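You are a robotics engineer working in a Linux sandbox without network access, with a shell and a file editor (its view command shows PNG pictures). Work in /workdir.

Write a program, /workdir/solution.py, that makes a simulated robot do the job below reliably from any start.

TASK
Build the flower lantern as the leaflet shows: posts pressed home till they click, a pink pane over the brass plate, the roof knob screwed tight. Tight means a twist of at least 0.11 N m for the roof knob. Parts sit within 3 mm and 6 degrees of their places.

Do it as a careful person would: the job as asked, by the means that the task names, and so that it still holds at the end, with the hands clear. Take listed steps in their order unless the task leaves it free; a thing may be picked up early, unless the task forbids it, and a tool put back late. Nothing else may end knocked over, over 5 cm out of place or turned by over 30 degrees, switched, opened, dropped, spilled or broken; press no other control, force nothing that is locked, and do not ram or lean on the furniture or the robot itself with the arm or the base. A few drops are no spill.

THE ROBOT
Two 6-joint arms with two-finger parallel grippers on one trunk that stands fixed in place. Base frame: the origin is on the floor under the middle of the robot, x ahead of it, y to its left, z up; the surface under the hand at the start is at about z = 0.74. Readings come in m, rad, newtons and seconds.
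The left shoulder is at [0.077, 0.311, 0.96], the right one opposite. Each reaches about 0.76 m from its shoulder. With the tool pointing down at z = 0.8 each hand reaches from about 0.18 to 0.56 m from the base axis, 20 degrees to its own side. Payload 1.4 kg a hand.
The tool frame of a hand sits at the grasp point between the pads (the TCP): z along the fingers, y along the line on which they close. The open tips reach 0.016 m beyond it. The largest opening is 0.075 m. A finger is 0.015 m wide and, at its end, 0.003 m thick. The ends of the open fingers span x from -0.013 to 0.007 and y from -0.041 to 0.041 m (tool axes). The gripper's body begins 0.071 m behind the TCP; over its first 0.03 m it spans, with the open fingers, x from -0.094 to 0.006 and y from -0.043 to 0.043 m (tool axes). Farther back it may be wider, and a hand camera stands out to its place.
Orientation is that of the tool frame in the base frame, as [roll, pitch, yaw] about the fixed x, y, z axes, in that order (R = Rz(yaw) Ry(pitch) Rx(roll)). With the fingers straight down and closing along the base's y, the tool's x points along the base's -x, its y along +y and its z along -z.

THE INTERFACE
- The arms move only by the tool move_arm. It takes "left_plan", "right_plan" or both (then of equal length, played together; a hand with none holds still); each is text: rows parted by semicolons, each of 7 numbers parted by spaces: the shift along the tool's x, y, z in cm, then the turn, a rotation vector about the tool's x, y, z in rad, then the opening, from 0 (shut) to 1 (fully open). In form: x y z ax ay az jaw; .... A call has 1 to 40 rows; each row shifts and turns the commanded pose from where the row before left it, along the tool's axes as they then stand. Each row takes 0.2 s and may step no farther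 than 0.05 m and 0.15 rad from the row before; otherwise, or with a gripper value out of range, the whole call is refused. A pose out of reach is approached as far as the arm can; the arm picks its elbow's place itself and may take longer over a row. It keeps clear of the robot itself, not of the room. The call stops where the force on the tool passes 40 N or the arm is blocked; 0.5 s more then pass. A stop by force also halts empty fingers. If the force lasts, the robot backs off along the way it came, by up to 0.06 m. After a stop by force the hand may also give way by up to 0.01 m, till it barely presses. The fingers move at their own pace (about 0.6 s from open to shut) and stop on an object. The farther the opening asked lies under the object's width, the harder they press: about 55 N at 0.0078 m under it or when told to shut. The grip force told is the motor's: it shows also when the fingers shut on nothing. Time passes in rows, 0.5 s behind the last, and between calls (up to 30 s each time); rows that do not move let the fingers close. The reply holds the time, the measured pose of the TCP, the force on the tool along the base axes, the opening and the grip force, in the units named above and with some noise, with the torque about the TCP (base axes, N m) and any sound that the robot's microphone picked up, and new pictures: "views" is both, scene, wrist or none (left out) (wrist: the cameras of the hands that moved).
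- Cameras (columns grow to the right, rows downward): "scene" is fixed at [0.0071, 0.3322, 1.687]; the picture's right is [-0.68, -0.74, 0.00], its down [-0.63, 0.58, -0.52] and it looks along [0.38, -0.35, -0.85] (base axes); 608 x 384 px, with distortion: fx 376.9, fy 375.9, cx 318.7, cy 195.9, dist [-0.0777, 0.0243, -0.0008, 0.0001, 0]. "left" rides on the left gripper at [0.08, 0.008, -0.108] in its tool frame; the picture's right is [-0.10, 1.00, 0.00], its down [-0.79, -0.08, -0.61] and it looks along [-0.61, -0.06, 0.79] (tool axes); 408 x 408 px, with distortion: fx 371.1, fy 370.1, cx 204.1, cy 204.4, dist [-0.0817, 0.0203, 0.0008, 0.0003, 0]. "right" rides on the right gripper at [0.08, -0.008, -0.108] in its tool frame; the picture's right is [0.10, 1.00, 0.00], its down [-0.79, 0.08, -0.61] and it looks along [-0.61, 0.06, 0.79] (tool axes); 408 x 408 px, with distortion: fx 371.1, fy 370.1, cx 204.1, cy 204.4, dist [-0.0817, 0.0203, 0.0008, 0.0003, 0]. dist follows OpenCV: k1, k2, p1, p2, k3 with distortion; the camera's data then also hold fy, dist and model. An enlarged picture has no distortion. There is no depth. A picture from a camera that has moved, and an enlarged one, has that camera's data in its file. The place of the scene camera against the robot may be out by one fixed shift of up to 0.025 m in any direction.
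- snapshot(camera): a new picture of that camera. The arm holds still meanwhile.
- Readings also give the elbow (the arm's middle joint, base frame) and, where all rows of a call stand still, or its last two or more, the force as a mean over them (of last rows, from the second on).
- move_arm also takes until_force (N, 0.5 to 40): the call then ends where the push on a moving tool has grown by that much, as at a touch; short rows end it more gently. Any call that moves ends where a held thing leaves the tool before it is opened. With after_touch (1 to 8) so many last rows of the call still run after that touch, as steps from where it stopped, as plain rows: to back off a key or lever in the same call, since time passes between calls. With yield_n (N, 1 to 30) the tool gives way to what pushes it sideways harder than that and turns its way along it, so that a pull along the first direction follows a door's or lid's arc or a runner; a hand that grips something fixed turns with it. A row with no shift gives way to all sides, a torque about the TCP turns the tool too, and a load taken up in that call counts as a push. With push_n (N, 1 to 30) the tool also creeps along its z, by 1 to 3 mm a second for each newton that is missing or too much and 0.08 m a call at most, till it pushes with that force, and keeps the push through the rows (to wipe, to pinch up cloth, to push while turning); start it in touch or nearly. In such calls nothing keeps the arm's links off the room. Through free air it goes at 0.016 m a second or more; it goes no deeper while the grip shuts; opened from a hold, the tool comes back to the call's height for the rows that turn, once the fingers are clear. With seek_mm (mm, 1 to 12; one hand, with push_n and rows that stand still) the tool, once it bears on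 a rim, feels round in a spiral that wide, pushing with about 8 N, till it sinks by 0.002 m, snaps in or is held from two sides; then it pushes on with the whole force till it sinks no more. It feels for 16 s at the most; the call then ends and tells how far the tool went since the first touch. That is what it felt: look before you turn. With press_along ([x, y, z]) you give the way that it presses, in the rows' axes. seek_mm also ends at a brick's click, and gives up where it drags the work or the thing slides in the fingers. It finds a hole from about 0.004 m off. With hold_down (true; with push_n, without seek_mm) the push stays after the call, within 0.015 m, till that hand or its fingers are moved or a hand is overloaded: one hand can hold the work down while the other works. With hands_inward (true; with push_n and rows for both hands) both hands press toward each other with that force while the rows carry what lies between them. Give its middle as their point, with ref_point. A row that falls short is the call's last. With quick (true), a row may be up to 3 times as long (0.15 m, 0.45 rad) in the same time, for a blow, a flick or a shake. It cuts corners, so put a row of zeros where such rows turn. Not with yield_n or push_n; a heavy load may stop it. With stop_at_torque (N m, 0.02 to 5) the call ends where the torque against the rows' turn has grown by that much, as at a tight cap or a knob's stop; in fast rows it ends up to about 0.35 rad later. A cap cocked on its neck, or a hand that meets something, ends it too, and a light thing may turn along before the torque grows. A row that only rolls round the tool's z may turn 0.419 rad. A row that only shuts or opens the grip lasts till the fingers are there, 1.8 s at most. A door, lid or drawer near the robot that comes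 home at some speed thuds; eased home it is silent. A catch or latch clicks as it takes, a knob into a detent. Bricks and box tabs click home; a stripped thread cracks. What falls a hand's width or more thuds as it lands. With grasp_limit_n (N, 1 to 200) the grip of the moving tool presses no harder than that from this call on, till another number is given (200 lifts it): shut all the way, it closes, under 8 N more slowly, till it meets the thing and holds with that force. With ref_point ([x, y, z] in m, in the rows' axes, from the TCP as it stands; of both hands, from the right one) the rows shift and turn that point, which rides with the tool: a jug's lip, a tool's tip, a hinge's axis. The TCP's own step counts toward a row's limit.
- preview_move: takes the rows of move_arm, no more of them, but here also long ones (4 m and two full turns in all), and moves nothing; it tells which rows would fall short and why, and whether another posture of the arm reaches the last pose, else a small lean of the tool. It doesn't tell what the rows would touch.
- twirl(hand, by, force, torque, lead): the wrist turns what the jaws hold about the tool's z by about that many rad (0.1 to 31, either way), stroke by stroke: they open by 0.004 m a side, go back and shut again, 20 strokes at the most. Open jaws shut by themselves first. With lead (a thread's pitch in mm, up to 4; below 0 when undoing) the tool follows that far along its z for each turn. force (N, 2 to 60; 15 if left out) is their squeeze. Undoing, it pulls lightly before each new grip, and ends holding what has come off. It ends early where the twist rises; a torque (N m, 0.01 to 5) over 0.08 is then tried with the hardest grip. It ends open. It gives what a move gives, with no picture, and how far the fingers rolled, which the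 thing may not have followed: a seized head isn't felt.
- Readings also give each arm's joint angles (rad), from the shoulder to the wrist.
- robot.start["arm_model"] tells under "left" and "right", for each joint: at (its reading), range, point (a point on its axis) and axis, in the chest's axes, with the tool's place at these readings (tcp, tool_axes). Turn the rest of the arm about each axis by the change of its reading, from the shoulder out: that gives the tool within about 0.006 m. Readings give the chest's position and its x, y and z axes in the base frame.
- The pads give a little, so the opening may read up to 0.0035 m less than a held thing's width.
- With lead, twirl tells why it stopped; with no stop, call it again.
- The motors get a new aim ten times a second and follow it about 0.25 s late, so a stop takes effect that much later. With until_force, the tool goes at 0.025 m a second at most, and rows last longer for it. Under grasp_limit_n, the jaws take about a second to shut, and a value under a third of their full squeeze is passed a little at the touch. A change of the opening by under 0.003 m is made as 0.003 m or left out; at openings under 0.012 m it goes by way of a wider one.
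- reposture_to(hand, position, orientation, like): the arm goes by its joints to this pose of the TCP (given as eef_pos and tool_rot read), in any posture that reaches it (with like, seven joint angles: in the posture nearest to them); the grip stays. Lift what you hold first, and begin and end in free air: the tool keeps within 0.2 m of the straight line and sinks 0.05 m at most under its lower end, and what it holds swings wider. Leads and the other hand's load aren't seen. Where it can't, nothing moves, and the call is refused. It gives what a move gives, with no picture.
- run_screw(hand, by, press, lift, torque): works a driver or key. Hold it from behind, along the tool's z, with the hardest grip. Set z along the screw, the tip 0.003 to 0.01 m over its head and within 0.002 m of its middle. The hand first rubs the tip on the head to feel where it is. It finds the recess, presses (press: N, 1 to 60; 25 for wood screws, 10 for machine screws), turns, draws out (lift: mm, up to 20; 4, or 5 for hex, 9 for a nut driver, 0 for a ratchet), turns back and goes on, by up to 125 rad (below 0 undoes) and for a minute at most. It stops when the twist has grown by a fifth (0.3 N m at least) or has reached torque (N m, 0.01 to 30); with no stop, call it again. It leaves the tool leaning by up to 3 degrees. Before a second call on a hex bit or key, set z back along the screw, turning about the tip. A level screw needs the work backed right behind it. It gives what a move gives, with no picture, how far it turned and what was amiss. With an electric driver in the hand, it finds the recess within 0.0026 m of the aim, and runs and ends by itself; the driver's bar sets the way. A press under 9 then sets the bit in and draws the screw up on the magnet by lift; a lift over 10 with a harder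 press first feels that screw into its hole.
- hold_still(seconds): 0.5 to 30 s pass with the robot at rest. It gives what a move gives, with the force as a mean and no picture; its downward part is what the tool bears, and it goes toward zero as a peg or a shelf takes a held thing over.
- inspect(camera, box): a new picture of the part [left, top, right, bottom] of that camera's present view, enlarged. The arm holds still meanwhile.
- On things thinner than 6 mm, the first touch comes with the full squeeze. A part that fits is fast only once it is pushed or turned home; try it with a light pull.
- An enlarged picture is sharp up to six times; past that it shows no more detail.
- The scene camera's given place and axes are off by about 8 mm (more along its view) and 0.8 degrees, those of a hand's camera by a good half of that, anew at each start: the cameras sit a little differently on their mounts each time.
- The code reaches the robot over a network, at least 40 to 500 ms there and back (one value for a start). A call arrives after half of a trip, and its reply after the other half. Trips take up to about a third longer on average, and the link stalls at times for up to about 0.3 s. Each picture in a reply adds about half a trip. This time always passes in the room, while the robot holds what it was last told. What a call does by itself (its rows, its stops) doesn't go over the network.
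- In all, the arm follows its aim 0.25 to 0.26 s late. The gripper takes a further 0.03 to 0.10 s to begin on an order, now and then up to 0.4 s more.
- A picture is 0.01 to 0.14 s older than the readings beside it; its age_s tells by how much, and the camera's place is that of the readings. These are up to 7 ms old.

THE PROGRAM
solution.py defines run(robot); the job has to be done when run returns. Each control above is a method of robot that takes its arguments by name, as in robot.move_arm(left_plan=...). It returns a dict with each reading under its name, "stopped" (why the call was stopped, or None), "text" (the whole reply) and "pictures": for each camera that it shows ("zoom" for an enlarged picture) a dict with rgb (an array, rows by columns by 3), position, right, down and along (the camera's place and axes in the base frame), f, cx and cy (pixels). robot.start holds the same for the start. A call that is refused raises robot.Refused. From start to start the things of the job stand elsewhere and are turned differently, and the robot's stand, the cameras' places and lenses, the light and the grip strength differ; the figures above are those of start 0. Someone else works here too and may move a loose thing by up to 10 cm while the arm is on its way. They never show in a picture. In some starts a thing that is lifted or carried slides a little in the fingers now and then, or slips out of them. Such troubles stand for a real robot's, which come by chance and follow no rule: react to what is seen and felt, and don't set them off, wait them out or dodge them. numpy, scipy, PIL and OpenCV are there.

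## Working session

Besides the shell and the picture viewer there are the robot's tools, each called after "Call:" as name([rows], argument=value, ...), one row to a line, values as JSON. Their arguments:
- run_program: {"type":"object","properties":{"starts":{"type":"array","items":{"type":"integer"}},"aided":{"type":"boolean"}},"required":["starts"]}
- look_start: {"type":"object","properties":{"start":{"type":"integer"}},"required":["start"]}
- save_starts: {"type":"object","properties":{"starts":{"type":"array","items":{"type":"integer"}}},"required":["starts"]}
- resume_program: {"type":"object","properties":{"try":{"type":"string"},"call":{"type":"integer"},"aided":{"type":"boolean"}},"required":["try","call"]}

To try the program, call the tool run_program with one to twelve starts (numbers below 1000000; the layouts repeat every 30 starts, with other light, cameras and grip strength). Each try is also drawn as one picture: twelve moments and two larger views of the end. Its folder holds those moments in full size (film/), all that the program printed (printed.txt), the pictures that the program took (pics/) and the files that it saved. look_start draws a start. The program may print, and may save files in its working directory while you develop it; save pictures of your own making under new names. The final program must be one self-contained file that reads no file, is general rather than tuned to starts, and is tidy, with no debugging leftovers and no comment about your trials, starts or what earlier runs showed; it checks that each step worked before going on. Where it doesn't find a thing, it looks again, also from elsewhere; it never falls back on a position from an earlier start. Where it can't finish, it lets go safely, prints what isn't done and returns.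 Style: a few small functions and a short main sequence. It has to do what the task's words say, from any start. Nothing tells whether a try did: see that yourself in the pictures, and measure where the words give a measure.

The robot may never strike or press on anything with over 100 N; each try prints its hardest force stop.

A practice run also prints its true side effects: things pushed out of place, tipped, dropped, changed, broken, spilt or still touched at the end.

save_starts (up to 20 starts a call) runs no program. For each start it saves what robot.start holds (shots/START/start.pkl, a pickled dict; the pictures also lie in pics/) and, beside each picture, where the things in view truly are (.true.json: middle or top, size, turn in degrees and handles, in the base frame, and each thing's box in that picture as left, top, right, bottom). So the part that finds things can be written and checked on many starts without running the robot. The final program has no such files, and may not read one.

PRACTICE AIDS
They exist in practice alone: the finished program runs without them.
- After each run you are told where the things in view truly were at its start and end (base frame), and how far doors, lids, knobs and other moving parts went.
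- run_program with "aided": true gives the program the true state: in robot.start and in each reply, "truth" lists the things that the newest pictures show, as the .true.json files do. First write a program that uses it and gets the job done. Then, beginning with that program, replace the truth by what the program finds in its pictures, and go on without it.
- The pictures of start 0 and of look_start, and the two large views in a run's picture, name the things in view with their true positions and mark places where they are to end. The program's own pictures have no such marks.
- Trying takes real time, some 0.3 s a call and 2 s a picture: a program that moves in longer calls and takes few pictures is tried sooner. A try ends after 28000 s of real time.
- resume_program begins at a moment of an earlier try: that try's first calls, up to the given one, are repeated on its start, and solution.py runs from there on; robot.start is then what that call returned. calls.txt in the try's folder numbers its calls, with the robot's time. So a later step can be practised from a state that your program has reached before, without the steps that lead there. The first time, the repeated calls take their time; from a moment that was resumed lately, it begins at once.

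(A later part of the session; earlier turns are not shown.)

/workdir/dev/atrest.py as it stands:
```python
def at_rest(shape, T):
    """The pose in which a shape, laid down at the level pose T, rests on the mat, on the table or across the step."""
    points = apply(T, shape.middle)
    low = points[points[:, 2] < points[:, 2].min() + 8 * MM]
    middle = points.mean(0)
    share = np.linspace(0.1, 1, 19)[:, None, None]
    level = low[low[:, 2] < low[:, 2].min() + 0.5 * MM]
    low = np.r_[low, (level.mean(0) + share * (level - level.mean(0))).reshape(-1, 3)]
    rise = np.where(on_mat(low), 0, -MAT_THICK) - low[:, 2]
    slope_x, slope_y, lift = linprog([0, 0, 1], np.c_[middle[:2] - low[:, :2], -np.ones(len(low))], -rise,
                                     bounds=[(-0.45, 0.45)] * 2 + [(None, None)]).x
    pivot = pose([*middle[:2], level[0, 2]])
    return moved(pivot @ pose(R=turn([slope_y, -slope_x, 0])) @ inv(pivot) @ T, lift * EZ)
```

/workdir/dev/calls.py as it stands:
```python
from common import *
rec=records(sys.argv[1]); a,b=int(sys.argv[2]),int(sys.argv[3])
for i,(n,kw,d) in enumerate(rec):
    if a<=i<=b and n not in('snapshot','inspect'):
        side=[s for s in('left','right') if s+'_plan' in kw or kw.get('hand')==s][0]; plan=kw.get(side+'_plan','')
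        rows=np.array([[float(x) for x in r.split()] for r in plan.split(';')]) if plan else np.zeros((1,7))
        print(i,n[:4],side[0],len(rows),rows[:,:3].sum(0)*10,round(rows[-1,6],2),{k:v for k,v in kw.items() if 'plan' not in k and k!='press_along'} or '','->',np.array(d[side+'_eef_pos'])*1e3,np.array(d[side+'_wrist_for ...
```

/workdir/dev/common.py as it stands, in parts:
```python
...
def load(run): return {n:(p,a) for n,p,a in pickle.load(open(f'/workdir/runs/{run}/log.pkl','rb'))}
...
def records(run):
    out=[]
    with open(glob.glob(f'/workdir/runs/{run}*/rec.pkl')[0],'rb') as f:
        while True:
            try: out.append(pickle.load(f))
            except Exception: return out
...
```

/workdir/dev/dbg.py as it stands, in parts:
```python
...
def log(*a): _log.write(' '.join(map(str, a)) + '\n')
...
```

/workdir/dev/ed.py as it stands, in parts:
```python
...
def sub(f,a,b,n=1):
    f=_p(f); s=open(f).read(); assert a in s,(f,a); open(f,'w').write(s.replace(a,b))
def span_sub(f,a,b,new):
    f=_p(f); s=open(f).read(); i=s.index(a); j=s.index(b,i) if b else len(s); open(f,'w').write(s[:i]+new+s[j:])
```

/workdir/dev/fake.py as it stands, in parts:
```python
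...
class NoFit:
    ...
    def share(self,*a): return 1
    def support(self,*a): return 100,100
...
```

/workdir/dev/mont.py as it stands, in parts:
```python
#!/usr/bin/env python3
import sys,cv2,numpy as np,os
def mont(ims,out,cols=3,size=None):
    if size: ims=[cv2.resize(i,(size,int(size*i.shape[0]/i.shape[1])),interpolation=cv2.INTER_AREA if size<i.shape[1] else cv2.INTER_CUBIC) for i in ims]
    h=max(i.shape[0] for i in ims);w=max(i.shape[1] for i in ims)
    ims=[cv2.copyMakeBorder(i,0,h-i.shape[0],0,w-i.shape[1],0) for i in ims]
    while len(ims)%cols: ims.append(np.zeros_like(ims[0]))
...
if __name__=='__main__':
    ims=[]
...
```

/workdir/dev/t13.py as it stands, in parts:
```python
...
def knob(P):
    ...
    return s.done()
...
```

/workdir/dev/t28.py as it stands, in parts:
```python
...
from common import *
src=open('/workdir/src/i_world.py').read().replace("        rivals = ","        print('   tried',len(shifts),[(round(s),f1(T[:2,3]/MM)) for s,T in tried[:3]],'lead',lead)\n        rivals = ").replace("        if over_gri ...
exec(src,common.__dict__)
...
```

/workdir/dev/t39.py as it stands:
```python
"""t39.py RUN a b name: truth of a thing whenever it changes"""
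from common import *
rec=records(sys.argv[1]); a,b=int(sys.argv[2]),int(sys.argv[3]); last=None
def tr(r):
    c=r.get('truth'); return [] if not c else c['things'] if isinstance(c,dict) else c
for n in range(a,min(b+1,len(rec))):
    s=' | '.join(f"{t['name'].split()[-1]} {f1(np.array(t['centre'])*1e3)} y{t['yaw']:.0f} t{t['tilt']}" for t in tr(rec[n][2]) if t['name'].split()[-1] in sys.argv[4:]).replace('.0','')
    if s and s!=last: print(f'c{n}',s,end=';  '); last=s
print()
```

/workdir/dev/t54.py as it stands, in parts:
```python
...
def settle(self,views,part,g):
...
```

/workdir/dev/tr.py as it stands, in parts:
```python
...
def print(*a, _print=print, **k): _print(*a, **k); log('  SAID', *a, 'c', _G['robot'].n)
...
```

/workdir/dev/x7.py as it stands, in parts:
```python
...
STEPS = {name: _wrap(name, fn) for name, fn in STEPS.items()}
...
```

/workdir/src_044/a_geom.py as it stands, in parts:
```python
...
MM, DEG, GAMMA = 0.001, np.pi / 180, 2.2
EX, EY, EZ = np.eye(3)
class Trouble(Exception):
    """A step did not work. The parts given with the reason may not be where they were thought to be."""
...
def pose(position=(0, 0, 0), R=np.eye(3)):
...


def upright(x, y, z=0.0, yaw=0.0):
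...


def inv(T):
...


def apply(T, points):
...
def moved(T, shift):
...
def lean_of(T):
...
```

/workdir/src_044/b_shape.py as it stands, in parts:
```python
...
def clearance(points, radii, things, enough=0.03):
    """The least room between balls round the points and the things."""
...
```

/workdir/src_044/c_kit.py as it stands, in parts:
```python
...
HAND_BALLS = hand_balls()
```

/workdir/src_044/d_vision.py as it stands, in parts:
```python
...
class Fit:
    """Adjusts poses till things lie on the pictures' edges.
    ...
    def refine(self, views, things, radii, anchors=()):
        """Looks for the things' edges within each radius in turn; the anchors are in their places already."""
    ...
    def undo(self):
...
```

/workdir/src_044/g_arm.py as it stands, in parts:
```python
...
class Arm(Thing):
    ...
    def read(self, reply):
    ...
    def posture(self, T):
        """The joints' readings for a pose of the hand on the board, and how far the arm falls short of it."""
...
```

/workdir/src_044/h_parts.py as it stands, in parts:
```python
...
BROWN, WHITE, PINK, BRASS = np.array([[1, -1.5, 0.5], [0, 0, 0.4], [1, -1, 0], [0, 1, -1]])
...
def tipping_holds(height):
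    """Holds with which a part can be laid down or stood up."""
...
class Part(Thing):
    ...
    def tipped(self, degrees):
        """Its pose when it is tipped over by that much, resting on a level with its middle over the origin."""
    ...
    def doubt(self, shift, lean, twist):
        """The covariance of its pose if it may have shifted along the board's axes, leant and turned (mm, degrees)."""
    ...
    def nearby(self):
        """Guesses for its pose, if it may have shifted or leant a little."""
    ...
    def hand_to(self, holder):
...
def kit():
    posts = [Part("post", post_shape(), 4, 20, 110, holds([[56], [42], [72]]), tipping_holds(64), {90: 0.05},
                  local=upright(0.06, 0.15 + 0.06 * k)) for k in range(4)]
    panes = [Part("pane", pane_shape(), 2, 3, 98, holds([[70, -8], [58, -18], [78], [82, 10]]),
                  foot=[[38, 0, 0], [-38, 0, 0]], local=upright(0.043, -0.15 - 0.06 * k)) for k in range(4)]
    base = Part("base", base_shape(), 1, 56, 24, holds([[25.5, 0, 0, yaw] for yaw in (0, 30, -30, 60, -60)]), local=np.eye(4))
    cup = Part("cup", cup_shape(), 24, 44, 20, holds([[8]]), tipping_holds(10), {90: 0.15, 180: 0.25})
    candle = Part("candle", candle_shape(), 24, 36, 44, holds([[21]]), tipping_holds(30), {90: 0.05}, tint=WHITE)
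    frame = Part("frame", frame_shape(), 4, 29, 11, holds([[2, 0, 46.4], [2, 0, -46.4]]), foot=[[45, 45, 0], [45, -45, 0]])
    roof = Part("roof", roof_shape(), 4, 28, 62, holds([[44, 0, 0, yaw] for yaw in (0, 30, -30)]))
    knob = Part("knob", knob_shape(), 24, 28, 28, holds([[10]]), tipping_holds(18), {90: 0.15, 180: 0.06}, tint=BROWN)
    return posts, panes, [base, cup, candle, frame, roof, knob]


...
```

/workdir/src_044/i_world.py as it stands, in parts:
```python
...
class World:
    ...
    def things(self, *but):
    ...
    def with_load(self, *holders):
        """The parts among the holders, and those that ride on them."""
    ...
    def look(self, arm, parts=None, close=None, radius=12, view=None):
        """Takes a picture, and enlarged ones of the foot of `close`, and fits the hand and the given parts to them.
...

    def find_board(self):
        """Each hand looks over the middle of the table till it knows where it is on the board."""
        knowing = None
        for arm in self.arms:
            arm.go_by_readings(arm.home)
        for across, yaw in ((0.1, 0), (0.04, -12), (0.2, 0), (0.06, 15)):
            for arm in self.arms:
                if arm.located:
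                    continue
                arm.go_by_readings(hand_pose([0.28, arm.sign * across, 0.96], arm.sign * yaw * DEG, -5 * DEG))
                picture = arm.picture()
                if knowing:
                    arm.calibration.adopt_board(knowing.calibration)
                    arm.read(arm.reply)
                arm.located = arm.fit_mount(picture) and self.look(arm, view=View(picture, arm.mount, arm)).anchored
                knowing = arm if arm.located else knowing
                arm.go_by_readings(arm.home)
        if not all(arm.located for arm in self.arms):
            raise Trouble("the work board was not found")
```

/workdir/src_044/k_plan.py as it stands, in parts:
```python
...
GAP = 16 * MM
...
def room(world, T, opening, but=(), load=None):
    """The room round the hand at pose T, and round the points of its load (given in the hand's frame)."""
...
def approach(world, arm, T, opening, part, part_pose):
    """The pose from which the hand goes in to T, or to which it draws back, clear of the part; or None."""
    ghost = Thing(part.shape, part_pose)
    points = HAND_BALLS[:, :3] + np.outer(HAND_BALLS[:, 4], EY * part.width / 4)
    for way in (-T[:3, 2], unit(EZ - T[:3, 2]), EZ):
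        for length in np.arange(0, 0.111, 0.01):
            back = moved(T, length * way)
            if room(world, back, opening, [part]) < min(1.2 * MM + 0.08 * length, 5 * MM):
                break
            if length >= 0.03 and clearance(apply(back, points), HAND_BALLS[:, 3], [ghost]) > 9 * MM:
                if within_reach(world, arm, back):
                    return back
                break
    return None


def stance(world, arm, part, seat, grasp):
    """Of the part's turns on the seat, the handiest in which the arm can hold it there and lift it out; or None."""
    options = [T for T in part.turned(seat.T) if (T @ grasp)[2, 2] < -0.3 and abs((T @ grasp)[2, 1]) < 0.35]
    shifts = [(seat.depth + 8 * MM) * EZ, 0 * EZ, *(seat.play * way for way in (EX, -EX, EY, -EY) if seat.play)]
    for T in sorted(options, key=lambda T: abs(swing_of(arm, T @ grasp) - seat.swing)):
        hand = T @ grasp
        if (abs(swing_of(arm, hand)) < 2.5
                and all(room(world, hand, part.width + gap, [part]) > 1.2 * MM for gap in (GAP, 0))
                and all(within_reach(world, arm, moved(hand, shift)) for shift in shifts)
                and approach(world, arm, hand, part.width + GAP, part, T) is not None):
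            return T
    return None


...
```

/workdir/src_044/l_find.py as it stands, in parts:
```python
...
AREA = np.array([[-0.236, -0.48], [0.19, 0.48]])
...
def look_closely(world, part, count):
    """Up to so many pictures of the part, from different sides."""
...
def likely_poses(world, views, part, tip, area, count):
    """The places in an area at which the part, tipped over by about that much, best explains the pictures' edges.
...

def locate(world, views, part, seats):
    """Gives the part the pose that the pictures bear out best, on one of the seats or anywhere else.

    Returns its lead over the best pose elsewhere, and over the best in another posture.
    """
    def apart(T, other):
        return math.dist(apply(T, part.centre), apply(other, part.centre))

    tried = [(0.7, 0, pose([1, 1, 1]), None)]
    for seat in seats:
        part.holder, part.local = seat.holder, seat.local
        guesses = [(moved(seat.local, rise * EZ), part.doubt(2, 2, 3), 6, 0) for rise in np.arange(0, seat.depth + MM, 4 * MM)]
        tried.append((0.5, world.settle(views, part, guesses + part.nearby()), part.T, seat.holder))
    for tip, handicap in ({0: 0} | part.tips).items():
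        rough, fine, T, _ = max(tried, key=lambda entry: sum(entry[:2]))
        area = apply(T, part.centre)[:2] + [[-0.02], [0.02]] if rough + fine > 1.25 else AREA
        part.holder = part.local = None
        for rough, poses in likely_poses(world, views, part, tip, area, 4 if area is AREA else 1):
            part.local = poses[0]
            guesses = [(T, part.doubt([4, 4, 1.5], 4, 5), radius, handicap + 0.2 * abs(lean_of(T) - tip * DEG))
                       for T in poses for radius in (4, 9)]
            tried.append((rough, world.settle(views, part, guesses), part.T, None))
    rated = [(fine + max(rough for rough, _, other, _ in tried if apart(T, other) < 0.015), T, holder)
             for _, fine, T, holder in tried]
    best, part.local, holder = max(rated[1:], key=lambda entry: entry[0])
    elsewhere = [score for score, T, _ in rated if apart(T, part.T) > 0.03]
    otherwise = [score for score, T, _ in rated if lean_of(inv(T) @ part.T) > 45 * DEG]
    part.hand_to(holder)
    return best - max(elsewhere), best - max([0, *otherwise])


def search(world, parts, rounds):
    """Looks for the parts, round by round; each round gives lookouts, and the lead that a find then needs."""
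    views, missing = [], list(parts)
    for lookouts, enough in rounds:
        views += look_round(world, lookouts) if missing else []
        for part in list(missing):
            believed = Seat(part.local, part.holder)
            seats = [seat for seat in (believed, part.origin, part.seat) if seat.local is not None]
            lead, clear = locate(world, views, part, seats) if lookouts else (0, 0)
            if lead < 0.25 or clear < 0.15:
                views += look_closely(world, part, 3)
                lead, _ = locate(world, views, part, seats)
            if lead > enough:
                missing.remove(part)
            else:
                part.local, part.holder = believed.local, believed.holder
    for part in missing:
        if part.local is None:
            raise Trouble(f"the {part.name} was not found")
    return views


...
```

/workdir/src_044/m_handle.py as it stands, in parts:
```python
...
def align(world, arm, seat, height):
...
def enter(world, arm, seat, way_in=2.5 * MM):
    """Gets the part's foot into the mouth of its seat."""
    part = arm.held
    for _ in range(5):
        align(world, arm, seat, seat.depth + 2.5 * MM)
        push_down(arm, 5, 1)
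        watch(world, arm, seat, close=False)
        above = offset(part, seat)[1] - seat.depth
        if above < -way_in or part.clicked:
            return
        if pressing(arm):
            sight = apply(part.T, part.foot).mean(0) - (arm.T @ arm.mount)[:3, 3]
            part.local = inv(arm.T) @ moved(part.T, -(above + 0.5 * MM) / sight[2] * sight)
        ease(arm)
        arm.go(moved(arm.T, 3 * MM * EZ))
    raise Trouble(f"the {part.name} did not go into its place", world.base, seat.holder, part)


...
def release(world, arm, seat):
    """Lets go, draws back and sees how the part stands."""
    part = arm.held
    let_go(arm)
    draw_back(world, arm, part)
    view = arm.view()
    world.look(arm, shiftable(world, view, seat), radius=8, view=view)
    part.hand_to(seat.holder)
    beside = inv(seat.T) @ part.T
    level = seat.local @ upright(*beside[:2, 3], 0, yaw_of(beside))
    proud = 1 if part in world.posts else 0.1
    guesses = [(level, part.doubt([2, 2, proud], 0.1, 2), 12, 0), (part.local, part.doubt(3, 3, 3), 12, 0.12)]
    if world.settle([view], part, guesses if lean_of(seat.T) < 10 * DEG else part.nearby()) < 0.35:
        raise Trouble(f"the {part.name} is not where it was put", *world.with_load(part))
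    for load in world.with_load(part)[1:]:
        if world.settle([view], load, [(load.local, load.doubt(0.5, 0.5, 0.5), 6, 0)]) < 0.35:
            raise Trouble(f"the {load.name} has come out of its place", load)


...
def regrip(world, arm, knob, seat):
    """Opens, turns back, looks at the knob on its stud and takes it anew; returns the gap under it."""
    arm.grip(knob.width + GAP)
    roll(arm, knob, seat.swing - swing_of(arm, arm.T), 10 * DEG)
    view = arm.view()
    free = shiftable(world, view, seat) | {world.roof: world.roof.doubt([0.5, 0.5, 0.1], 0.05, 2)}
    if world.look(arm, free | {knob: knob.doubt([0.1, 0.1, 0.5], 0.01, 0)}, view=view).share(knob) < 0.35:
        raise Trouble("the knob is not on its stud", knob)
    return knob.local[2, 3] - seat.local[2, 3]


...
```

```bash
cd /workdir/dev && ./sm 044_start68 | sed -n 8,30p; ./lg 044_start68 "== post c 258" 90 | grep "chose\|aligned\|pushed\|SAID\|FINAL\|entered"; python3 calls.py 044_start68 140 163 | cut -c1-150; python3 t39.py 044_start68 140 163 post | tr ';' '\n' | sed 's/.*| post \([0-9]*,-[0-9]*,[0-9]* y[-0-9]* t[0-9]*\).*/\1/' | head -0; grep -l seek_mm ../runs/*/solution.py | sed 's/.*runs.//; s/.solution.py//' | tr '\n' ' '
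```

```text
  located knob lead 1.03 .51 14 -165.0,80.0,13.4 lean .3 yaw 0
#cup c37 [r10.0] cup;[l30.0] cand;
#setting c100 [r10.0] base;
#posts c120 [l50.0]
  SAID Trying again, as the post did not go into its place. c 236
  FIND ['base', 'post'] c 236
  located base lead .47 1.36 3 -125.2,-101.4,11.8 lean .1 yaw -.3[l49.3]
  located post lead .65 1.01 3 -16.4,340.0,54.8 lean .3 yaw -.5
#posts c258 [l50.0]
  SAID Trying again, as the post did not go into its place. c 357
  FIND ['base', 'post'] c 357
  located base lead .46 1.35 3 -125.1,-101.6,11.9 lean .1 yaw -.3[l49.5]
  located post lead .68 .98 3 -12.0,338.3,54.8 lean 0 yaw .1
#posts c379 [l50.0] post;[r15.0](snap)[l30.0](snap) post;[l30.0] post;[r15.0](snap)[l20.0] post;[r15.0](snap)
#panes c546 [r10.0] pane;[r10.0] pane;[r10.0] pane;[r10.0] pane;
#frame c747 [l30.0] fram;[r10.0] roof;
#knob c810 [r0]
    c918 {'stop_at_torque': .14} stopped in row 16 (right hand): the torque grew by the amount asked
    c924 {'stop_at_torque': .21} stopped in row 10 (right hand): the torque grew by the amount asked
  SAID The lantern is built. c 928
END c 930 cpu 199 real 2344
  chose left  tilt 50.0 -6.9,0,71.6 headings -.5,-90.3
  aligned -.5,-.1,12.6,-.2,.1,-.4 -4.2,4.0,.4
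  pushed 5 .5,.1,7.0,-.3,-.4,-.7 -5.2,8.0,7.9
  aligned .6,-.3,12.4,0,0,-.5 -4.0,3.0,.6
  pushed 5 3.6,.9,9.3,.2,-.9,-.7 -.2,1.3,5.8
  aligned -.4,.5,13.4,.3,.1,0 -2.8,2.8,-.5
  pushed 5 -.2,-.9,7.4,-.4,-.2,0 1.9,.2,8.2
  aligned .8,-1.1,13.5,-.4,-.1,.2 -5.3,6.1,1.1
  pushed 5 4.1,-.3,9.4,-.2,-.7,0 -2.6,3.7,6.0
  aligned .6,-.2,13.0,0,-.1,-.1 -4.3,4.2,1.2
  pushed 5 .7,-2.7,7.1,-.7,-.5,-.4 -.9,2.6,7.2
  SAID Trying again, as the post did not go into its place. c 357
  chose left  tilt 49.5 -1.6,-.3,70.8 headings .6,.1
  pushed 5 7.8,-1.3,.5,-.2,-1.8,-.2 -2.9,1.0,7.9
  chose left  tilt 50.0 -6.9,0,71.6 headings .1,-90.3
  aligned .1,.7,12.5,.1,.3,-.1 1.1,.7,.3
  pushed 5 .8,.6,.4,0,.2,-.3 -.3,1.7,3.3
  entered .4,.6,1.0,-.1,.1,.3 -.3,1.7,3.3
  pushed 5 1.1,-.1,.1,-.3,-.3,.1 -3.7,5.2,7.5
  FINAL post -.6,.3,-.2,0,0,-.3
  chose right  tilt 15.0 0,-2.3,59.3 headings -.8,-.6
  pushed 8 -.5,2.0,-1.7,.6,-.3,.2 -.8,-.2,9.3
  pushed 12 -.1,1.6,-2.8,.6,-.3,.3 3.2,.5,13.5
140 move l 2 [-0.35  0.04  0.07] 0.0  -> [ 427.  -185.8  837.6] [-3.8  4.6 -1.6] 0.0194  
141 move l 2 [ 0.07 -0.37 -0.96] 0.0  -> [ 427.2 -185.4  838. ] [-1.   3.  -1.4] 0.0194  
142 move l 2 [ 0.16 -0.48 -0.58] 0.0  -> [ 426.  -184.   837.2] [ 7.1 -6.6 -1.4] 0.0194  
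145 move l 2 [-1.83  0.15 -0.54] 0.0  -> [ 426.6 -185.1  839.1] [-3.8  3.3 -1.5] 0.0194  
146 move l 2 [-0.03 -0.33 -0.22] 0.0  -> [ 426.1 -185.1  839.7] [ 4.8 -4.5  0.1] 0.0194  
149 move l 5 [0. 0. 0.] 0.0 {'push_n': 5} -> [ 425.1 -184.8  833.1] [1.  0.6 7.8] 0.0194  
151 move l 2 [-1.51  0.07 -1.64] 0.0  -> [ 425.4 -185.   833.6] [-6.6  8.3  2.8] 0.0194  
152 move l 2 [-2.15  0.02 -2.05] 0.0  -> [ 425.4 -185.2  834.4] [-2.9  4.3  1.5] 0.0194  
153 move l 2 [-2.3   0.17  0.62] 0.0  -> [ 426.  -187.4  835.6] [-6.9  6.8  0.5] 0.0194  
156 move l 2 [-1.18 -0.27 -0.28] 0.0  -> [ 426.  -188.1  836.1] [-5.4  5.8  0. ] 0.0194  
157 move l 2 [-0.51 -0.22 -0.46] 0.0  -> [ 426.3 -188.1  837.2] [-3.8  4.4 -0.3] 0.0194  
158 move l 2 [ 0.11 -0.43  0.03] 0.0  -> [ 425.7 -187.3  836. ] [-1.4  1.3  0.9] 0.0194  
159 move l 2 [-0.85  0.02 -0.1 ] 0.0  -> [ 425.8 -187.8  836.9] [-3.4  4.1 -0.9] 0.0194  
162 move l 5 [0. 0. 0.] 0.0 {'push_n': 5} -> [ 427.1 -191.   833.9] [-3.6  4.9  6.4] 0.0194  
```

```bash
cd /workdir/dev && cat > t56.py <<'E'
from common import *
import re,collections
rows=[]
for d in sorted(sum((glob.glob(f'/workdir/runs/{g}*') for g in sys.argv[1:]),[])):
    run=os.path.basename(d); rec=records(run); L=open(d+'/log.txt').read().split('\n'); cur=None; name=None
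    for l in L:
        m=re.match(r'== (\w+) c',l)
        if m: name=m[1]
        if l.startswith('##### knob'): name='knob'
        m=re.match(r'  chose (\w+) +(REST)? *tilt (\S+)',l)
        if m: cur=dict(run=run,name=name,side=m[1],tilt=float(m[3]),n=0,c0=None,push=[])
        m=re.match(r'  n(\d+) watch',l)
        if m and cur: cur['c']=int(m[1]); cur['c0']=cur['c0'] or cur['c']
        if l.startswith('  aligned') and cur: cur['n']+=1
        if (l.startswith('  entered') or 'did not go' in l) and cur:
            r=[x[2] for x in rec[:cur['c']] if 'left_opening' in x[2]][-1]
            cur['elbow']=r[cur['side']+'_joint angles'][3]; cur['ok']='entered' in l; rows.append(cur); cur=None
for name in ('cup','candle','post','pane','frame','roof','knob'):
    v=[r for r in rows if r['name']==name]
    print(name,len(v),collections.Counter(r['n'] for r in v))
    for r in v:
        if r['n']>1: print('   ',r['run'],r['c0'],r['side'],r['tilt'],r['elbow'],r['n'],r['ok'],r['c']-r['c0'])
e=np.array([[r['elbow'],r['n'],r['c']-r['c0']] for r in rows])
for lo,hi in((0,.4),(.4,.6),(.6,.8),(.8,1),(1,1.3),(1.3,1.6),(1.6,3)):
    s=e[(e[:,0]>=lo)&(e[:,0]<hi)]; print(lo,hi,len(s),s[:,1:].mean(0) if len(s) else '')
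E
python3 t56.py 042 043 044
```

```text
cup 24 Counter({1: 22, 2: 1, 5: 1})
    044_start104 49 left 10.0 1.019 2 True 29
    044_start78 51 right 40.0 2.098 5 False 57
candle 23 Counter({1: 23})
post 96 Counter({1: 77, 2: 10, 5: 4, 4: 3, 3: 2})
    043_start109 144 right 40.0 2.353 4 True 49
    043_start63 147 left 40.0 1.051 5 False 105
    043_start63 287 left 40.0 0.934 4 True 72
    043_start63 439 left 30.0 1.171 2 True 33
    043_start69 258 left 10.0 1.279 2 True 28
    043_start72 156 right 50.0 2.538 2 True 20
    043_start72 226 left 30.0 0.934 5 False 94
    043_start77 184 left 10.0 1.349 2 True 33
    043_start77 295 left 10.0 1.66 2 True 22
    043_start82 180 left 30.0 1.084 3 True 57
    044_start68 133 left 50.0 0.969 5 False 100
    044_start68 267 left 50.0 0.96 5 False 86
    044_start71 261 left 10.0 1.759 2 True 16
    044_start82 226 left 30.0 0.883 3 True 56
    044_start82 312 left 20.0 1.272 4 True 81
    044_start85 146 right 30.0 2.157 2 True 30
    044_start85 261 left 30.0 0.915 2 True 50
    044_start90 289 left 10.0 1.213 2 True 15
    044_start91 216 left 20.0 0.974 2 True 57
pane 97 Counter({1: 92, 2: 2, 3: 1, 5: 1, 4: 1})
    043_start72 516 right 10.0 1.513 3 True 42
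    043_start82 471 right 10.0 1.759 5 False 66
    043_start82 549 right 10.7 1.777 4 True 126
    044_start90 382 right 10.0 1.419 2 True 45
    044_start90 456 right 10.0 1.773 2 True 52
frame 22 Counter({1: 22})
roof 22 Counter({1: 22})
knob 23 Counter({1: 20, 2: 2, 4: 1})
    043_start62 584 right -0.0 1.484 2 True 32
    044_start82 682 right -0.0 1.527 2 True 33
    044_start90 850 right 0.2 1.51 4 True 31
0 0.4 0 
0.4 0.6 0 
0.6 0.8 0 
0.8 1 41 [ 1.46 26.54]
1 1.3 70 [ 1.19 18.07]
1.3 1.6 103 [ 1.09 14.32]
1.6 3 93 [ 1.2  16.47]
```

```bash
cd /workdir/dev && cat ed.py && python3 - <<'E'
from ed import *
sub('k_plan.py','''            if length >= 0.03 and clearance(apply(back, points), HAND_BALLS[:, 3], [ghost]) > 9 * MM:
''','''            if (length >= 0.03 and clearance(apply(back, points), HAND_BALLS[:, 3], [ghost]) > 9 * MM
                    and room(world, back, 0, [part]) > 3 * MM):
''')
sub('k_plan.py','''    """The pose from which the hand goes in to T, or to which it draws back, clear of the part; or None."""''',
'''    """The pose from which the hand goes in to T, or to which it draws back, with nothing between its fingers; or None."""''')
sub('k_plan.py','''                and all(room(world, hand, part.width + gap, [part]) > 1.2 * MM for gap in (GAP, 0))
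''','''                and room(world, hand, part.width + GAP, [part]) > 1.2 * MM
                and room(world, hand, part.width, world.with_load(part)) > 1.2 * MM
''')
sub('i_world.py','''    def find_board(self):''','''    def lacks(self, view, part):
        """Whether the view should show the part well, and does not."""
        fit = Fit({part: part.doubt(0.5, 0.5, 0.5)}, self.things()).refine([view], [part], (4, 2.5))
        fit.undo()
        return fit.support(part)[1] >= 40 and fit.share(part) < 0.4

    def find_board(self):''')
sub('m_handle.py','''    for load in world.with_load(part)[1:]:
        if world.settle([view], load, [(load.local, load.doubt(0.5, 0.5, 0.5), 6, 0)]) < 0.35:
            raise Trouble(f"the {load.name} has come out of its place", load)
''','''    for other in world.with_load(world.base, part):
        if other not in (world.base, part) and world.lacks(view, other):
            raise Trouble(f"the {other.name} has come out of its place", other)
''')
sub('m_handle.py','''    """Lets go, draws back and sees how the part stands."""''','''    """Lets go, draws back, and sees how the part stands and that those fitted before it are still there."""''')
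sub('m_handle.py','''    if world.look(arm, free | {knob: knob.doubt([0.1, 0.1, 0.5], 0.01, 0)}, view=view).share(knob) < 0.35:
        raise Trouble("the knob is not on its stud", knob)
''','''    fit = world.look(arm, free | {knob: knob.doubt([0.1, 0.1, 0.5], 0.01, 0)}, view=view)
    if min(fit.share(knob), fit.share(world.roof)) < 0.4:
        raise Trouble("the knob or the roof has come out of its place", world.roof, knob)
''')
sub('l_find.py','''    rated = [(fine + max(''','''    T = max(tried[1:], key=lambda entry: sum(entry[:2]))[2]
    place = *apply(T, part.centre)[:2], apply(T, part.shape.middle)[:, 2].min()
    for tip, handicap in tips.items():
        if 0 < tip < 180:
            part.holder, part.local = None, part.tipped(tip)
            guesses = [(upright(*place, yaw) @ part.local, part.doubt([3, 3, 1], 3, 8), 6, handicap)
                       for yaw in np.arange(0, 360, 15) * DEG]
            tried.append((0, world.settle(views, part, guesses), part.T, None))
    rated = [(fine + max(''')
sub('l_find.py','''    tried = [(0.7, 0, pose([1, 1, 1]), None)]
''','''    tried = [(0.7, 0, pose([1, 1, 1]), None)]
    tips = {0: 0} | {tip: handicap * (0.4 if part.found_again else 1) for tip, handicap in part.tips.items()}
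''')
sub('l_find.py','''    for tip, handicap in ({0: 0} | part.tips).items():
''','''    for tip, handicap in [(tip, handicap) for tip, handicap in tips.items() if tip % 90 == 0]:
''')
sub('h_parts.py','''tipping_holds(18), {90: 0.15, 180: 0.06}, tint=BROWN)''','''tipping_holds(18), {64: 0.15, 90: 0.15, 180: 0.06},
                tint=BROWN)''')
sub('l_find.py','''            if lead < 0.25 or clear < 0.15:
                views += look_closely(world, part, 3)
                lead, _ = locate(world, views, part, seats)
''','''            for _ in range(1 if lookouts else 2):
                if lead < 0.25 or clear < 0.15:
                    views += look_closely(world, part, 3)
                    lead, clear = locate(world, views, part, seats)
''')
E
for a in "576 585" "597 605" "617 626" "642 650"; do python3 t54.py 044_start64 $a knob | sed -n '1p;$p'; done; python3 t54.py 044_start90 731 739 roof knob
```

```text
import os
def _p(f): return next(p for p in ('/workdir/'+f,'/workdir/src/'+f,'/workdir/dev/'+f) if os.path.exists(p))
def sub(f,a,b,n=1):
    f=_p(f); s=open(f).read(); assert a in s,(f,a); open(f,'w').write(s.replace(a,b))
def span_sub(f,a,b,new):
    f=_p(f); s=open(f).read(); i=s.index(a); j=s.index(b,i) if b else len(s); open(f,'w').write(s[:i]+new+s[j:])
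knob 3 truth [('-157.0,-30.0,14.0', 64, -179.0)]
(np.float64(0.6551894453127105), np.float64(0.07192778841518477)) -157.6,-29.9,13.5 lean 65.9 yaw -99.4 None 6
knob 3 truth [('-47.0,-12.0,14.0', 93, -22.0)]
(np.float64(0.6731278505949896), np.float64(0.20125464184601993)) -47.2,-12.9,13.9 lean 91.5 yaw 64.1 None 12
knob 3 truth [('-40.0,-13.0,14.0', 93, 9.0)]
(np.float64(0.7424894038041994), np.float64(0.10098690492535778)) -40.0,-12.8,13.3 lean 89.3 yaw 94.3 None 11
knob 3 truth [('-143.0,55.0,14.0', 93, 53.0)]
(np.float64(0.5960802069028446), np.float64(0.16101669793443762)) -143.1,54.6,14.1 lean 90.2 yaw 136.7 None 12
roof 3 truth [('-131.0,-15.0,170.0', 0, 124.0)]
  0.50+0.27=0.77 -131.3,-15.2,159.4 lean 0.7 yaw -5.4 (87, 390)
  0.50+0.49=0.99 -131.0,-14.9,166.0 lean 0.5 yaw -4.4 (139, 403)
  0.24+0.37=0.61 144.3,-44.8,27.1 lean 6.6 yaw 32.6 (145, 403)
  0.24+0.52=0.75 -230.5,144.9,27.9 lean 5.5 yaw 33.5 (94, 160)
  0.19+0.37=0.57 163.0,-19.0,23.8 lean 1.4 yaw 35.8 (160, 402)
  0.19+0.37=0.56 148.6,-53.9,22.9 lean 4.0 yaw 34.1 (147, 385)
(np.float64(0.23330470371158485), np.float64(0.9862888482632541)) -131.0,-14.9,166.0 lean 0.5 yaw -4.4 frame 10
knob 3 truth [('-131.0,-15.0,212.0', 0, -151.0)]
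  0.50+1.01=1.51 -131.2,-14.7,211.1 lean 0.2 yaw -4.4 (128, 139)
  0.50+1.02=1.52 -131.2,-14.8,211.1 lean 0.2 yaw -4.4 (129, 139)
  0.59+1.01=1.60 -131.2,-14.8,211.1 lean 0.3 yaw 0.0 (128, 139)
  0.24+0.42=0.66 -131.3,-15.1,218.5 lean 89.4 yaw -178.3 (52, 134)
  0.24+0.51=0.75 -131.3,-14.9,210.7 lean 178.4 yaw -109.1 (72, 167)
  0.50+0.53=1.03 -130.3,-13.8,211.5 lean 63.7 yaw 29.8 (66, 128)
  0.50+0.53=1.03 -131.1,-13.9,212.1 lean 89.3 yaw -173.8 (54, 123)
(np.float64(0.9038388258707919), np.float64(0.48977038157438235)) -131.2,-14.8,211.1 lean 0.2 yaw -4.4 roof 5
```

```bash
cd /workdir/dev && python3 - <<'E'
from ed import *
span_sub('l_find.py','def locate(','def search(','''def spun(part, place, posture, handicap=0):
    """Guesses for the part in a posture over a place, turned every way."""
    part.local = posture
    angles = np.arange(0, 360 / part.turns if lean_of(posture) < DEG else 360, 15) * DEG
    return [(place @ upright(0, 0, 0, angle) @ posture, part.doubt([3, 3, 1], 3, 8), 7, handicap) for angle in angles]


def locate(world, views, part, seats):
    """Gives the part the pose that the pictures bear out best, on one of the seats or anywhere else.

    Returns its lead over the best pose elsewhere, and over the best in another posture.
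    """
    def apart(T, other):
        return math.dist(apply(T, part.centre), apply(other, part.centre))

    def weigh(rough, guesses):
        tried.append((rough, world.settle(views, part, guesses), part.T, part.holder))

    tried = [(0.7, 0, pose([1, 1, 1]), None)]
    tips = {0: 0} | {tip: handicap * (0.4 if part.found_again else 1) for tip, handicap in part.tips.items()}
    for seat in seats:
        part.holder, part.local = seat.holder, seat.local
        guesses = [(moved(seat.local, rise * EZ), part.doubt(2, 2, 3), 6, 0) for rise in np.arange(0, seat.depth + MM, 4 * MM)]
        weigh(0.5, guesses + part.nearby() + spun(part, seat.local, pose(seat.depth * EZ), 0.03))
    for tip in [tip for tip in tips if tip % 90 == 0]:
        rough, fine, T, _ = max(tried, key=lambda entry: sum(entry[:2]))
        area = apply(T, part.centre)[:2] + [[-0.02], [0.02]] if rough + fine > 1.25 else AREA
        part.holder = part.local = None
        for rough, poses in likely_poses(world, views, part, tip, area, 4 if area is AREA else 1):
            part.local = poses[0]
            weigh(rough, [(T, part.doubt([4, 4, 1.5], 4, 5), radius, tips[tip] + 0.2 * abs(lean_of(T) - tip * DEG))
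                          for T in poses for radius in (4, 9)])
    T = max(tried[1:], key=lambda entry: sum(entry[:2]))[2]
    ground = upright(*apply(T, part.centre)[:2], apply(T, part.shape.middle)[:, 2].min())
    for tip in [tip for tip in tips if tip % 180]:
        weigh(0, spun(part, ground, part.tipped(tip), tips[tip]))
    rated = [(fine + max(rough for rough, _, other, _ in tried if apart(T, other) < 0.015), T, holder)
             for _, fine, T, holder in tried]
    best, part.local, holder = max(rated[1:], key=lambda entry: entry[0])
    elsewhere = [score for score, T, _ in rated if apart(T, part.T) > 0.03]
    otherwise = [score for score, T, _ in rated if lean_of(inv(T) @ part.T) > 45 * DEG]
    part.hand_to(holder)
    return best - max(elsewhere), best - max([0, *otherwise])


''')
E
for a in "576 585" "617 626" ; do python3 t54.py 044_start64 $a knob | sed -n '1p;$p'; done; python3 t54.py 044_start90 731 739 roof knob | grep -v "^  0"; python3 t54.py 044_start90 751 759 roof | grep -v "^  0"; python3 t54.py 044_start90 771 779 roof; ls ../runs | tr '\n' ' '
```

```text
knob 3 truth [('-157.0,-30.0,14.0', 64, -179.0)]
(np.float64(0.6500417428737053), np.float64(0.06678008597617957)) -157.6,-30.0,13.4 lean 65.5 yaw -96.2 None 6
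knob 3 truth [('-40.0,-13.0,14.0', 93, 9.0)]
(np.float64(0.742500628247742), np.float64(0.1009981293689004)) -40.0,-12.8,13.3 lean 89.4 yaw 94.3 None 12
roof 3 truth [('-131.0,-15.0,170.0', 0, 124.0)]
(np.float64(0.35855997309538956), np.float64(1.1115441176470588)) -131.2,-14.6,166.1 lean 0.2 yaw 34.2 frame 10
knob 3 truth [('-131.0,-15.0,212.0', 0, -151.0)]
(np.float64(0.9085262143390298), np.float64(0.48250655047172364)) -131.2,-14.8,211.1 lean 0.3 yaw 0.0 None 5
roof 3 truth [('-123.0,-12.0,170.0', 0, -14.0)]
(np.float64(0.17722137404580152), np.float64(0.8772213740458015)) -122.1,-12.7,158.7 lean 0.4 yaw -6.0 frame 11
roof 3 truth [('-129.0,-24.0,170.0', 0, -85.0)]
  0.50+0.37=0.87 -128.4,-22.5,159.0 lean 2.0 yaw -3.6 (86, 369)
  0.50+0.39=0.89 -128.4,-23.0,159.0 lean 1.5 yaw -0.3 (96, 369)
  0.20+0.34=0.55 177.2,-114.2,24.0 lean 1.3 yaw -42.6 (96, 286)
  0.19+0.35=0.53 146.1,-162.5,31.6 lean 6.8 yaw 19.1 (91, 249)
  0.18+0.37=0.55 163.8,22.5,23.2 lean 1.7 yaw -40.6 (194, 544)
  0.18+0.31=0.49 182.5,-149.5,23.5 lean 1.9 yaw -38.4 (69, 206)
(np.float64(0.1858498985801218), np.float64(0.8858498985801218)) -128.4,-23.0,159.0 lean 1.5 yaw -0.3 frame 11
002_start1 004_start19 005_start19 006_start22 007_start15 007_start22 007_start3 008_start22 009_start18 009_start28 010_start18 010_start2 010_start28 011_start0 012_start0 012_start10 013_start10 014_start21 015_start24 016_start23 017_start23 018_start23 019_start23 020_start23 021_start23 022_start23 023_start23 024_start23 025_start23 026_start23 027_start23 028_start23 029_start23 030_start23 031_start23 032_start23 033_start30 033_start31 033_start32 033_start33 033_start35 033_start40 033_start43 033_start48 033_start49 033_start52 034_start70 034_start79 035_start61 035_start66 036_start100 036_start109 036_start60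 036_start62 036_start63 036_start65 036_start72 036_start73 036_start74 036_start82 036_start87 036_start88 037_start73 038_start73 039_start73 040_start88 041_start100 041_start87 042_start100 042_start87 043_start109 043_start62 043_start63 043_start65 043_start69 043_start72 043_start73 043_start77 043_start82 043_start88 044_start104 044_start64 044_start67 044_start68 044_start71 044_start78 044_start82 044_start85 044_start88 044_start90 044_start91 044_start96 
```

```bash
cd /workdir/dev && python3 - <<'E'
from ed import *
span_sub('l_find.py','def spun(','    rated = [','''def spun(part, place, tip, handicap):
    """Guesses for the part on a level place, tipped over by that much and turned every way."""
    part.local = part.tipped(tip)
    angles = np.arange(0, 360 if tip % 180 else 360 / part.turns, 15) * DEG
    return [(place @ upright(0, 0, 0, angle) @ part.local, part.doubt([3, 3, 1], 3, 8), 7, handicap) for angle in angles]


def locate(world, views, part, seats):
    """Gives the part the pose that the pictures bear out best, on one of the seats or anywhere else.

    Returns its lead over the best pose elsewhere, and over the best in another posture.
    """
    def apart(T, other):
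        return math.dist(apply(T, part.centre), apply(other, part.centre))

    def weigh(rough, guesses, holder=None):
        tried.append((rough, world.settle(views, part, guesses) + 0.03 * bool(holder), part.T, holder))

    tried = [(0.7, 0, pose([1, 1, 1]), None)]
    tips = {0: 0} | {tip: handicap * (0.4 if part.found_again else 1) for tip, handicap in part.tips.items()}
    for seat in seats:
        part.holder, part.local = seat.holder, seat.local
        guesses = [(moved(seat.local, rise * EZ), part.doubt(2, 2, 3), 6, 0) for rise in np.arange(0, seat.depth + MM, 4 * MM)]
        weigh(0.5, guesses + part.nearby() + spun(part, moved(seat.local, seat.depth * EZ), 0, 0.03), seat.holder)
    for tip in [tip for tip in tips if tip % 90 == 0]:
        rough, fine, T, _ = max(tried, key=lambda entry: sum(entry[:2]))
        area = apply(T, part.centre)[:2] + [[-0.02], [0.02]] if rough + fine > 1.25 else AREA
        part.holder = part.local = None
        for rough, poses in likely_poses(world, views, part, tip, area, 4 if area is AREA else 1):
            part.local = poses[0]
            weigh(rough, [(T, part.doubt([4, 4, 1.5], 4, 5), radius, tips[tip] + 0.2 * abs(lean_of(T) - tip * DEG))
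                          for T in poses for radius in (4, 9)])
    _, _, T, holder = max(tried[1:], key=lambda entry: sum(entry[:2]))
    ground = upright(*apply(T, part.centre)[:2], apply(T, part.shape.middle)[:, 2].min())
    for tip, handicap in tips.items():
        weigh(0, spun(part, moved(ground, 0 * EZ if tip else part.seat.depth * EZ), tip, handicap + 0.03), holder)
''')
E
for a in "576 585" "617 626" ; do python3 t54.py 044_start64 $a knob | sed -n '1p;$p'; done; python3 t54.py 044_start90 731 739 roof knob | grep -v "^  0"; python3 t54.py 044_start90 751 759 roof | grep -v "^  0"; python3 t54.py 044_start90 771 779 roof; grep -n -A22 "^def edge_field" ../src/e_grid.py ../src/*.py | head -50
```

```text
knob 3 truth [('-157.0,-30.0,14.0', 64, -179.0)]
(np.float64(0.6200417428737053), np.float64(0.036780085976179544)) -157.6,-30.0,13.4 lean 65.5 yaw -96.2 None 6
knob 3 truth [('-40.0,-13.0,14.0', 93, 9.0)]
(np.float64(0.712500628247742), np.float64(0.07099812936890038)) -40.0,-12.8,13.3 lean 89.4 yaw 94.3 None 12
roof 3 truth [('-131.0,-15.0,170.0', 0, 124.0)]
(np.float64(0.3885599730953896), np.float64(1.1415441176470589)) -131.2,-14.6,166.1 lean 0.2 yaw 34.2 frame 12
knob 3 truth [('-131.0,-15.0,212.0', 0, -151.0)]
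(np.float64(0.9092835296446617), np.float64(0.4972036431707769)) -131.2,-14.7,211.1 lean 0.2 yaw 34.2 roof 5
roof 3 truth [('-123.0,-12.0,170.0', 0, -14.0)]
(np.float64(0.4282527881040894), np.float64(1.1282527881040894)) -122.0,-12.4,165.6 lean 0.1 yaw 76.0 frame 11
roof 3 truth [('-129.0,-24.0,170.0', 0, -85.0)]
  0.50+0.37=0.87 -128.4,-22.5,159.0 lean 2.0 yaw -3.6 (86, 369)
  0.50+0.39=0.89 -128.4,-23.0,159.0 lean 1.5 yaw -0.3 (96, 369)
  0.20+0.34=0.55 177.2,-114.2,24.0 lean 1.3 yaw -42.6 (96, 286)
  0.19+0.35=0.53 146.1,-162.5,31.6 lean 6.8 yaw 19.1 (91, 249)
  0.18+0.37=0.55 163.8,22.5,23.2 lean 1.7 yaw -40.6 (194, 544)
  0.18+0.31=0.49 182.5,-149.5,23.5 lean 1.9 yaw -38.4 (69, 206)
  0.50+0.58=1.08 -128.9,-24.1,165.3 lean 0.2 yaw 4.7 (290, 382)
(np.float64(0.4115537848605577), np.float64(1.1115537848605577)) -128.9,-24.1,165.3 lean 0.2 yaw 4.7 frame 11
../src/e_grid.py:39:def edge_field(view, blur=1.5, things=()):
../src/e_grid.py-40-    """Per pixel, how surely an edge passes, as a vector at twice its normal's angle, and from what height up it counts.
../src/e_grid.py-41-
../src/e_grid.py-42-    The mat's lines and the edges of the things are left out.
../src/e_grid.py-43-    """
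../src/e_grid.py-44-    image = cv2.GaussianBlur(np.log(cv2.morphologyEx(view.rgb, cv2.MORPH_OPEN, np.ones((4, 4))) + 25), (0, 0), 0.8)
../src/e_grid.py-45-    gx, gy = (cv2.Sobel(image, cv2.CV_32F, *order, scale=1 / 8) for order in ((1, 0), (0, 1)))
../src/e_grid.py-46-    xx, yy, xy = (cv2.GaussianBlur(a.sum(2), (0, 0), blur) for a in (gx * gx, gy * gy, gx * gy))
../src/e_grid.py-47-    heights = cv2.dilate(view.heights(things), np.ones((7, 7)))
../src/e_grid.py-48-    for thing in things:
../src/e_grid.py-49-        shape, index = thing.shape, view.visible(thing, things)
../src/e_grid.py-50-        index = index[shape.kind[index] != RULING]
../src/e_grid.py-51-        ends = [view.project(apply(thing.T, shape.middle[index] + s * shape.half[index])) for s in (-1, 1)]
../src/e_grid.py-52-        cv2.polylines(heights, list(np.stack(ends, 1).round().astype(np.int32)), False, 1.0, 5)
../src/e_grid.py-53-    return np.dstack([(xx - yy) / (xx + yy + 0.002), 2 * xy / (xx + yy + 0.002), heights])
../src/e_grid.py-54-
../src/e_grid.py-55-
../src/e_grid.py-56-def edge_scores(view, field, shape, poses, most):
../src/e_grid.py-57-    """For the shape at each of the poses: its pieces' summed agreement with the field, and their number."""
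../src/e_grid.py-58-    index = np.random.default_rng(0).permutation(np.flatnonzero(shape.kind != RULING))[:most]
../src/e_grid.py-59-    R, p = np.split((inv(view.T) @ poses)[:, :3].astype(np.float32), [3], axis=2)
../src/e_grid.py-60-    place, piece = np.nonzero(shape.facing(-(R * p).sum(1), index))
../src/e_grid.py-61-    middles, ends = ((R @ points[index].T.astype(np.float32) + p)[place, :, piece]
--
../src/e_grid.py:39:def edge_field(view, blur=1.5, things=()):
../src/e_grid.py-40-    """Per pixel, how surely an edge passes, as a vector at twice its normal's angle, and from what height up it counts.
../src/e_grid.py-41-
../src/e_grid.py-42-    The mat's lines and the edges of the things are left out.
../src/e_grid.py-43-    """
../src/e_grid.py-44-    image = cv2.GaussianBlur(np.log(cv2.morphologyEx(view.rgb, cv2.MORPH_OPEN, np.ones((4, 4))) + 25), (0, 0), 0.8)
../src/e_grid.py-45-    gx, gy = (cv2.Sobel(image, cv2.CV_32F, *order, scale=1 / 8) for order in ((1, 0), (0, 1)))
../src/e_grid.py-46-    xx, yy, xy = (cv2.GaussianBlur(a.sum(2), (0, 0), blur) for a in (gx * gx, gy * gy, gx * gy))
../src/e_grid.py-47-    heights = cv2.dilate(view.heights(things), np.ones((7, 7)))
../src/e_grid.py-48-    for thing in things:
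../src/e_grid.py-49-        shape, index = thing.shape, view.visible(thing, things)
../src/e_grid.py-50-        index = index[shape.kind[index] != RULING]
../src/e_grid.py-51-        ends = [view.project(apply(thing.T, shape.middle[index] + s * shape.half[index])) for s in (-1, 1)]
../src/e_grid.py-52-        cv2.polylines(heights, list(np.stack(ends, 1).round().astype(np.int32)), False, 1.0, 5)
../src/e_grid.py-53-    return np.dstack([(xx - yy) / (xx + yy + 0.002), 2 * xy / (xx + yy + 0.002), heights])
../src/e_grid.py-54-
../src/e_grid.py-55-
../src/e_grid.py-56-def edge_scores(view, field, shape, poses, most):
../src/e_grid.py-57-    """For the shape at each of the poses: its pieces' summed agreement with the field, and their number."""
../src/e_grid.py-58-    index = np.random.default_rng(0).permutation(np.flatnonzero(shape.kind != RULING))[:most]
../src/e_grid.py-59-    R, p = np.split((inv(view.T) @ poses)[:, :3].astype(np.float32), [3], axis=2)
../src/e_grid.py-60-    place, piece = np.nonzero(shape.facing(-(R * p).sum(1), index))
../src/e_grid.py-61-    middles, ends = ((R @ points[index].T.astype(np.float32) + p)[place, :, piece]
```

```bash
cd /workdir/dev && python3 - <<'E'
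from ed import *
sub('l_find.py','''    for tip, handicap in tips.items():
        weigh(0, spun(part, moved(ground, 0 * EZ if tip else part.seat.depth * EZ), tip, handicap + 0.03), holder)
''','''    for tip, rise in [(tip, 0) for tip in tips if tip % 180] + [(0, 0), (0, part.seat.depth)] * bool(holder):
        weigh(0, spun(part, moved(ground, rise * EZ), tip, tips[tip]), holder)
''')
sub('l_find.py''','''part.nearby() + spun(part, moved(seat.local, seat.depth * EZ), 0, 0.03), seat.holder)''','''part.nearby(), seat.holder)''')
E
for a in "731 739" "751 759" "771 779"; do python3 t54.py 044_start90 $a roof | grep -v "^  0"; done; cat sv2.py | head -40
```

```text
roof 3 truth [('-131.0,-15.0,170.0', 0, 124.0)]
(np.float64(0.5762792071978703), np.float64(1.3292633517495396)) -131.3,-14.7,166.1 lean 0.1 yaw 33.7 frame 11
roof 3 truth [('-123.0,-12.0,170.0', 0, -14.0)]
(np.float64(0.4582527881040892), np.float64(1.1582527881040892)) -122.0,-12.4,165.6 lean 0.1 yaw 76.0 frame 11
roof 3 truth [('-129.0,-24.0,170.0', 0, -85.0)]
(np.float64(0.44155378486055796), np.float64(1.141553784860558)) -128.9,-24.1,165.3 lean 0.2 yaw 4.7 frame 11
from common import *
def survey_views(run, upto=None, since=0):
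    """Views of look_round calls, with hand poses as the run had them."""
    run=os.path.basename(glob.glob(f'/workdir/runs/{run}*')[0]); R=Replay(run); W=World(R); views=[]
    calls=[int(l.split()[0][1:]) for l in open(f'/workdir/runs/{run}/log.txt') if (' look_round ' in l or ' look_from ' in l) and l.startswith('  n')]
    sts={n:s for n,t,s in read_states(run) if t=='look'}
    for n in calls:
        if n<since or upto and n>upto: continue
        load_state(W,sts[n]); R.n=n
        for a in W.arms: a.read([r[2] for r in R.rec[:n+1] if 'left_opening' in r[2]][-1])
        arm=W.arms[R.rec[n+1][1]['camera']=='right']; v=W.look(arm).views[0]; v.local,v.holder=v.T,None; v.n=n; views.append(v)
    return W,R,views
def truth_at(R,n,W=None):
    out={}
    for r in R.rec[:n+1]:
        t=r[2].get('truth'); t=t['things'] if isinstance(t,dict) else t
        for x in t or []: out[x['name'].split()[-1]]=x
    return out
def crop(v,p,k=3,h=50):
    u,w=v.project(np.array(p)).astype(int); im=cv2.copyMakeBorder(gam(v.rgb)[...,::-1],200,200,200,200,0)
    return cv2.resize(im[w+200-h:w+200+h,u+200-h:u+200+h],None,fx=k,fy=k,interpolation=cv2.INTER_CUBIC)
```

```bash
cd /workdir/dev && (timeout 550 python3 t43.py 044_start104 044_start64 044_start67 044_start68 044_start71 044_start78 > /tmp/a.txt 2>&1 &  timeout 550 python3 t43.py 044_start82 044_start85 044_start88 044_start90 044_start91 044_start96 > /tmp/b.txt 2>&1; wait); cat /tmp/a.txt /tmp/b.txt | cut -c1-200
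```

```text
104 roo 0.41/1.11 fra 0.83/1.53 can 0.54/0.40 cup 0.78/0.24 kno 0.79/0.15 117s
t64 roo 0.44/1.14 fra 0.66/1.38 can 0.60/0.45 cup 0.77/0.30 kno 0.74/0.25 112s
t67 roo 0.35/1.11 fra 0.80/1.50 can 0.64/0.48 cup 0.72/0.27 kno 0.93/0.29 113s
t68 roo 0.48/1.18 fra 0.55/1.52 can 0.59/0.48 cup 0.71/0.33 kno 1.03/0.45 127s
t82 roo 0.41/1.11 fra 0.72/1.42 can 0.96/0.48 cup 0.35/0.28 kno 0.85/0.19 164s
t85 roo 0.42/1.12 fra 0.66/1.55 can 1.01/0.46 cup 0.49/0.36 kno 0.94/0.26 112s
t88 roo 0.33/1.03 fra 0.73/1.43 can 0.66/0.43 cup 0.65/0.31
   WRONG knob t0 .51 .00 .70+.50*1/88 .64+.48*3/176 .58+.50*2/1 .60+.36*2/91 | .15+.30 .22+.23 143s
t90 roo 0.47/1.17 fra 0.55/1.29 can 1.03/0.57 cup 0.79/0.27 kno 0.90/0.18 112s
```

```bash
cd /workdir/dev && cat build.py && python3 - <<'E'
from ed import *
sub('m_handle.py','''    for _ in range(5):
        align(world, arm, seat, seat.depth + 2.5 * MM)
        push_down(arm, 5, 1)
''','''    for attempt in range(5):
        align(world, arm, seat, seat.depth + 2.5 * MM)
        push_down(arm, 5, 1, **{"seek_mm": 4} if attempt and part not in world.panes else {})
''')
E
cat > x8.py <<'E'
_pd0 = push_down
_seen = []
def push_down(arm, force, seconds, **k):
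    if sys._getframe(1).f_code.co_name == 'enter' and arm.held.name == 'post': k['seek_mm'] = 4
    return _pd0(arm, force, seconds, **k)
for _n in list(STEPS)[4:]: del STEPS[_n]
E
./build.py dbg.py tr.py x7.py x8.py "RESUME=('044_start68',120,3)"; grep -n "^RESUME" ../solution.py
```

```text
#!/usr/bin/env python3
"""build.py [extra files | python lines...]: src/*.py (+extras) -> solution.py"""
import sys,glob,ast
s=''.join(open(f).read() for f in sorted(glob.glob('/workdir/src/*.py')))+''.join(open('/workdir/dev/'+a).read() if a.endswith('.py') else a+'\n' for a in sys.argv[1:])
ast.parse(s); open('/workdir/solution.py','w').write(s)
2024:RESUME = None
2048:RESUME=('044_start68',120,3)
```

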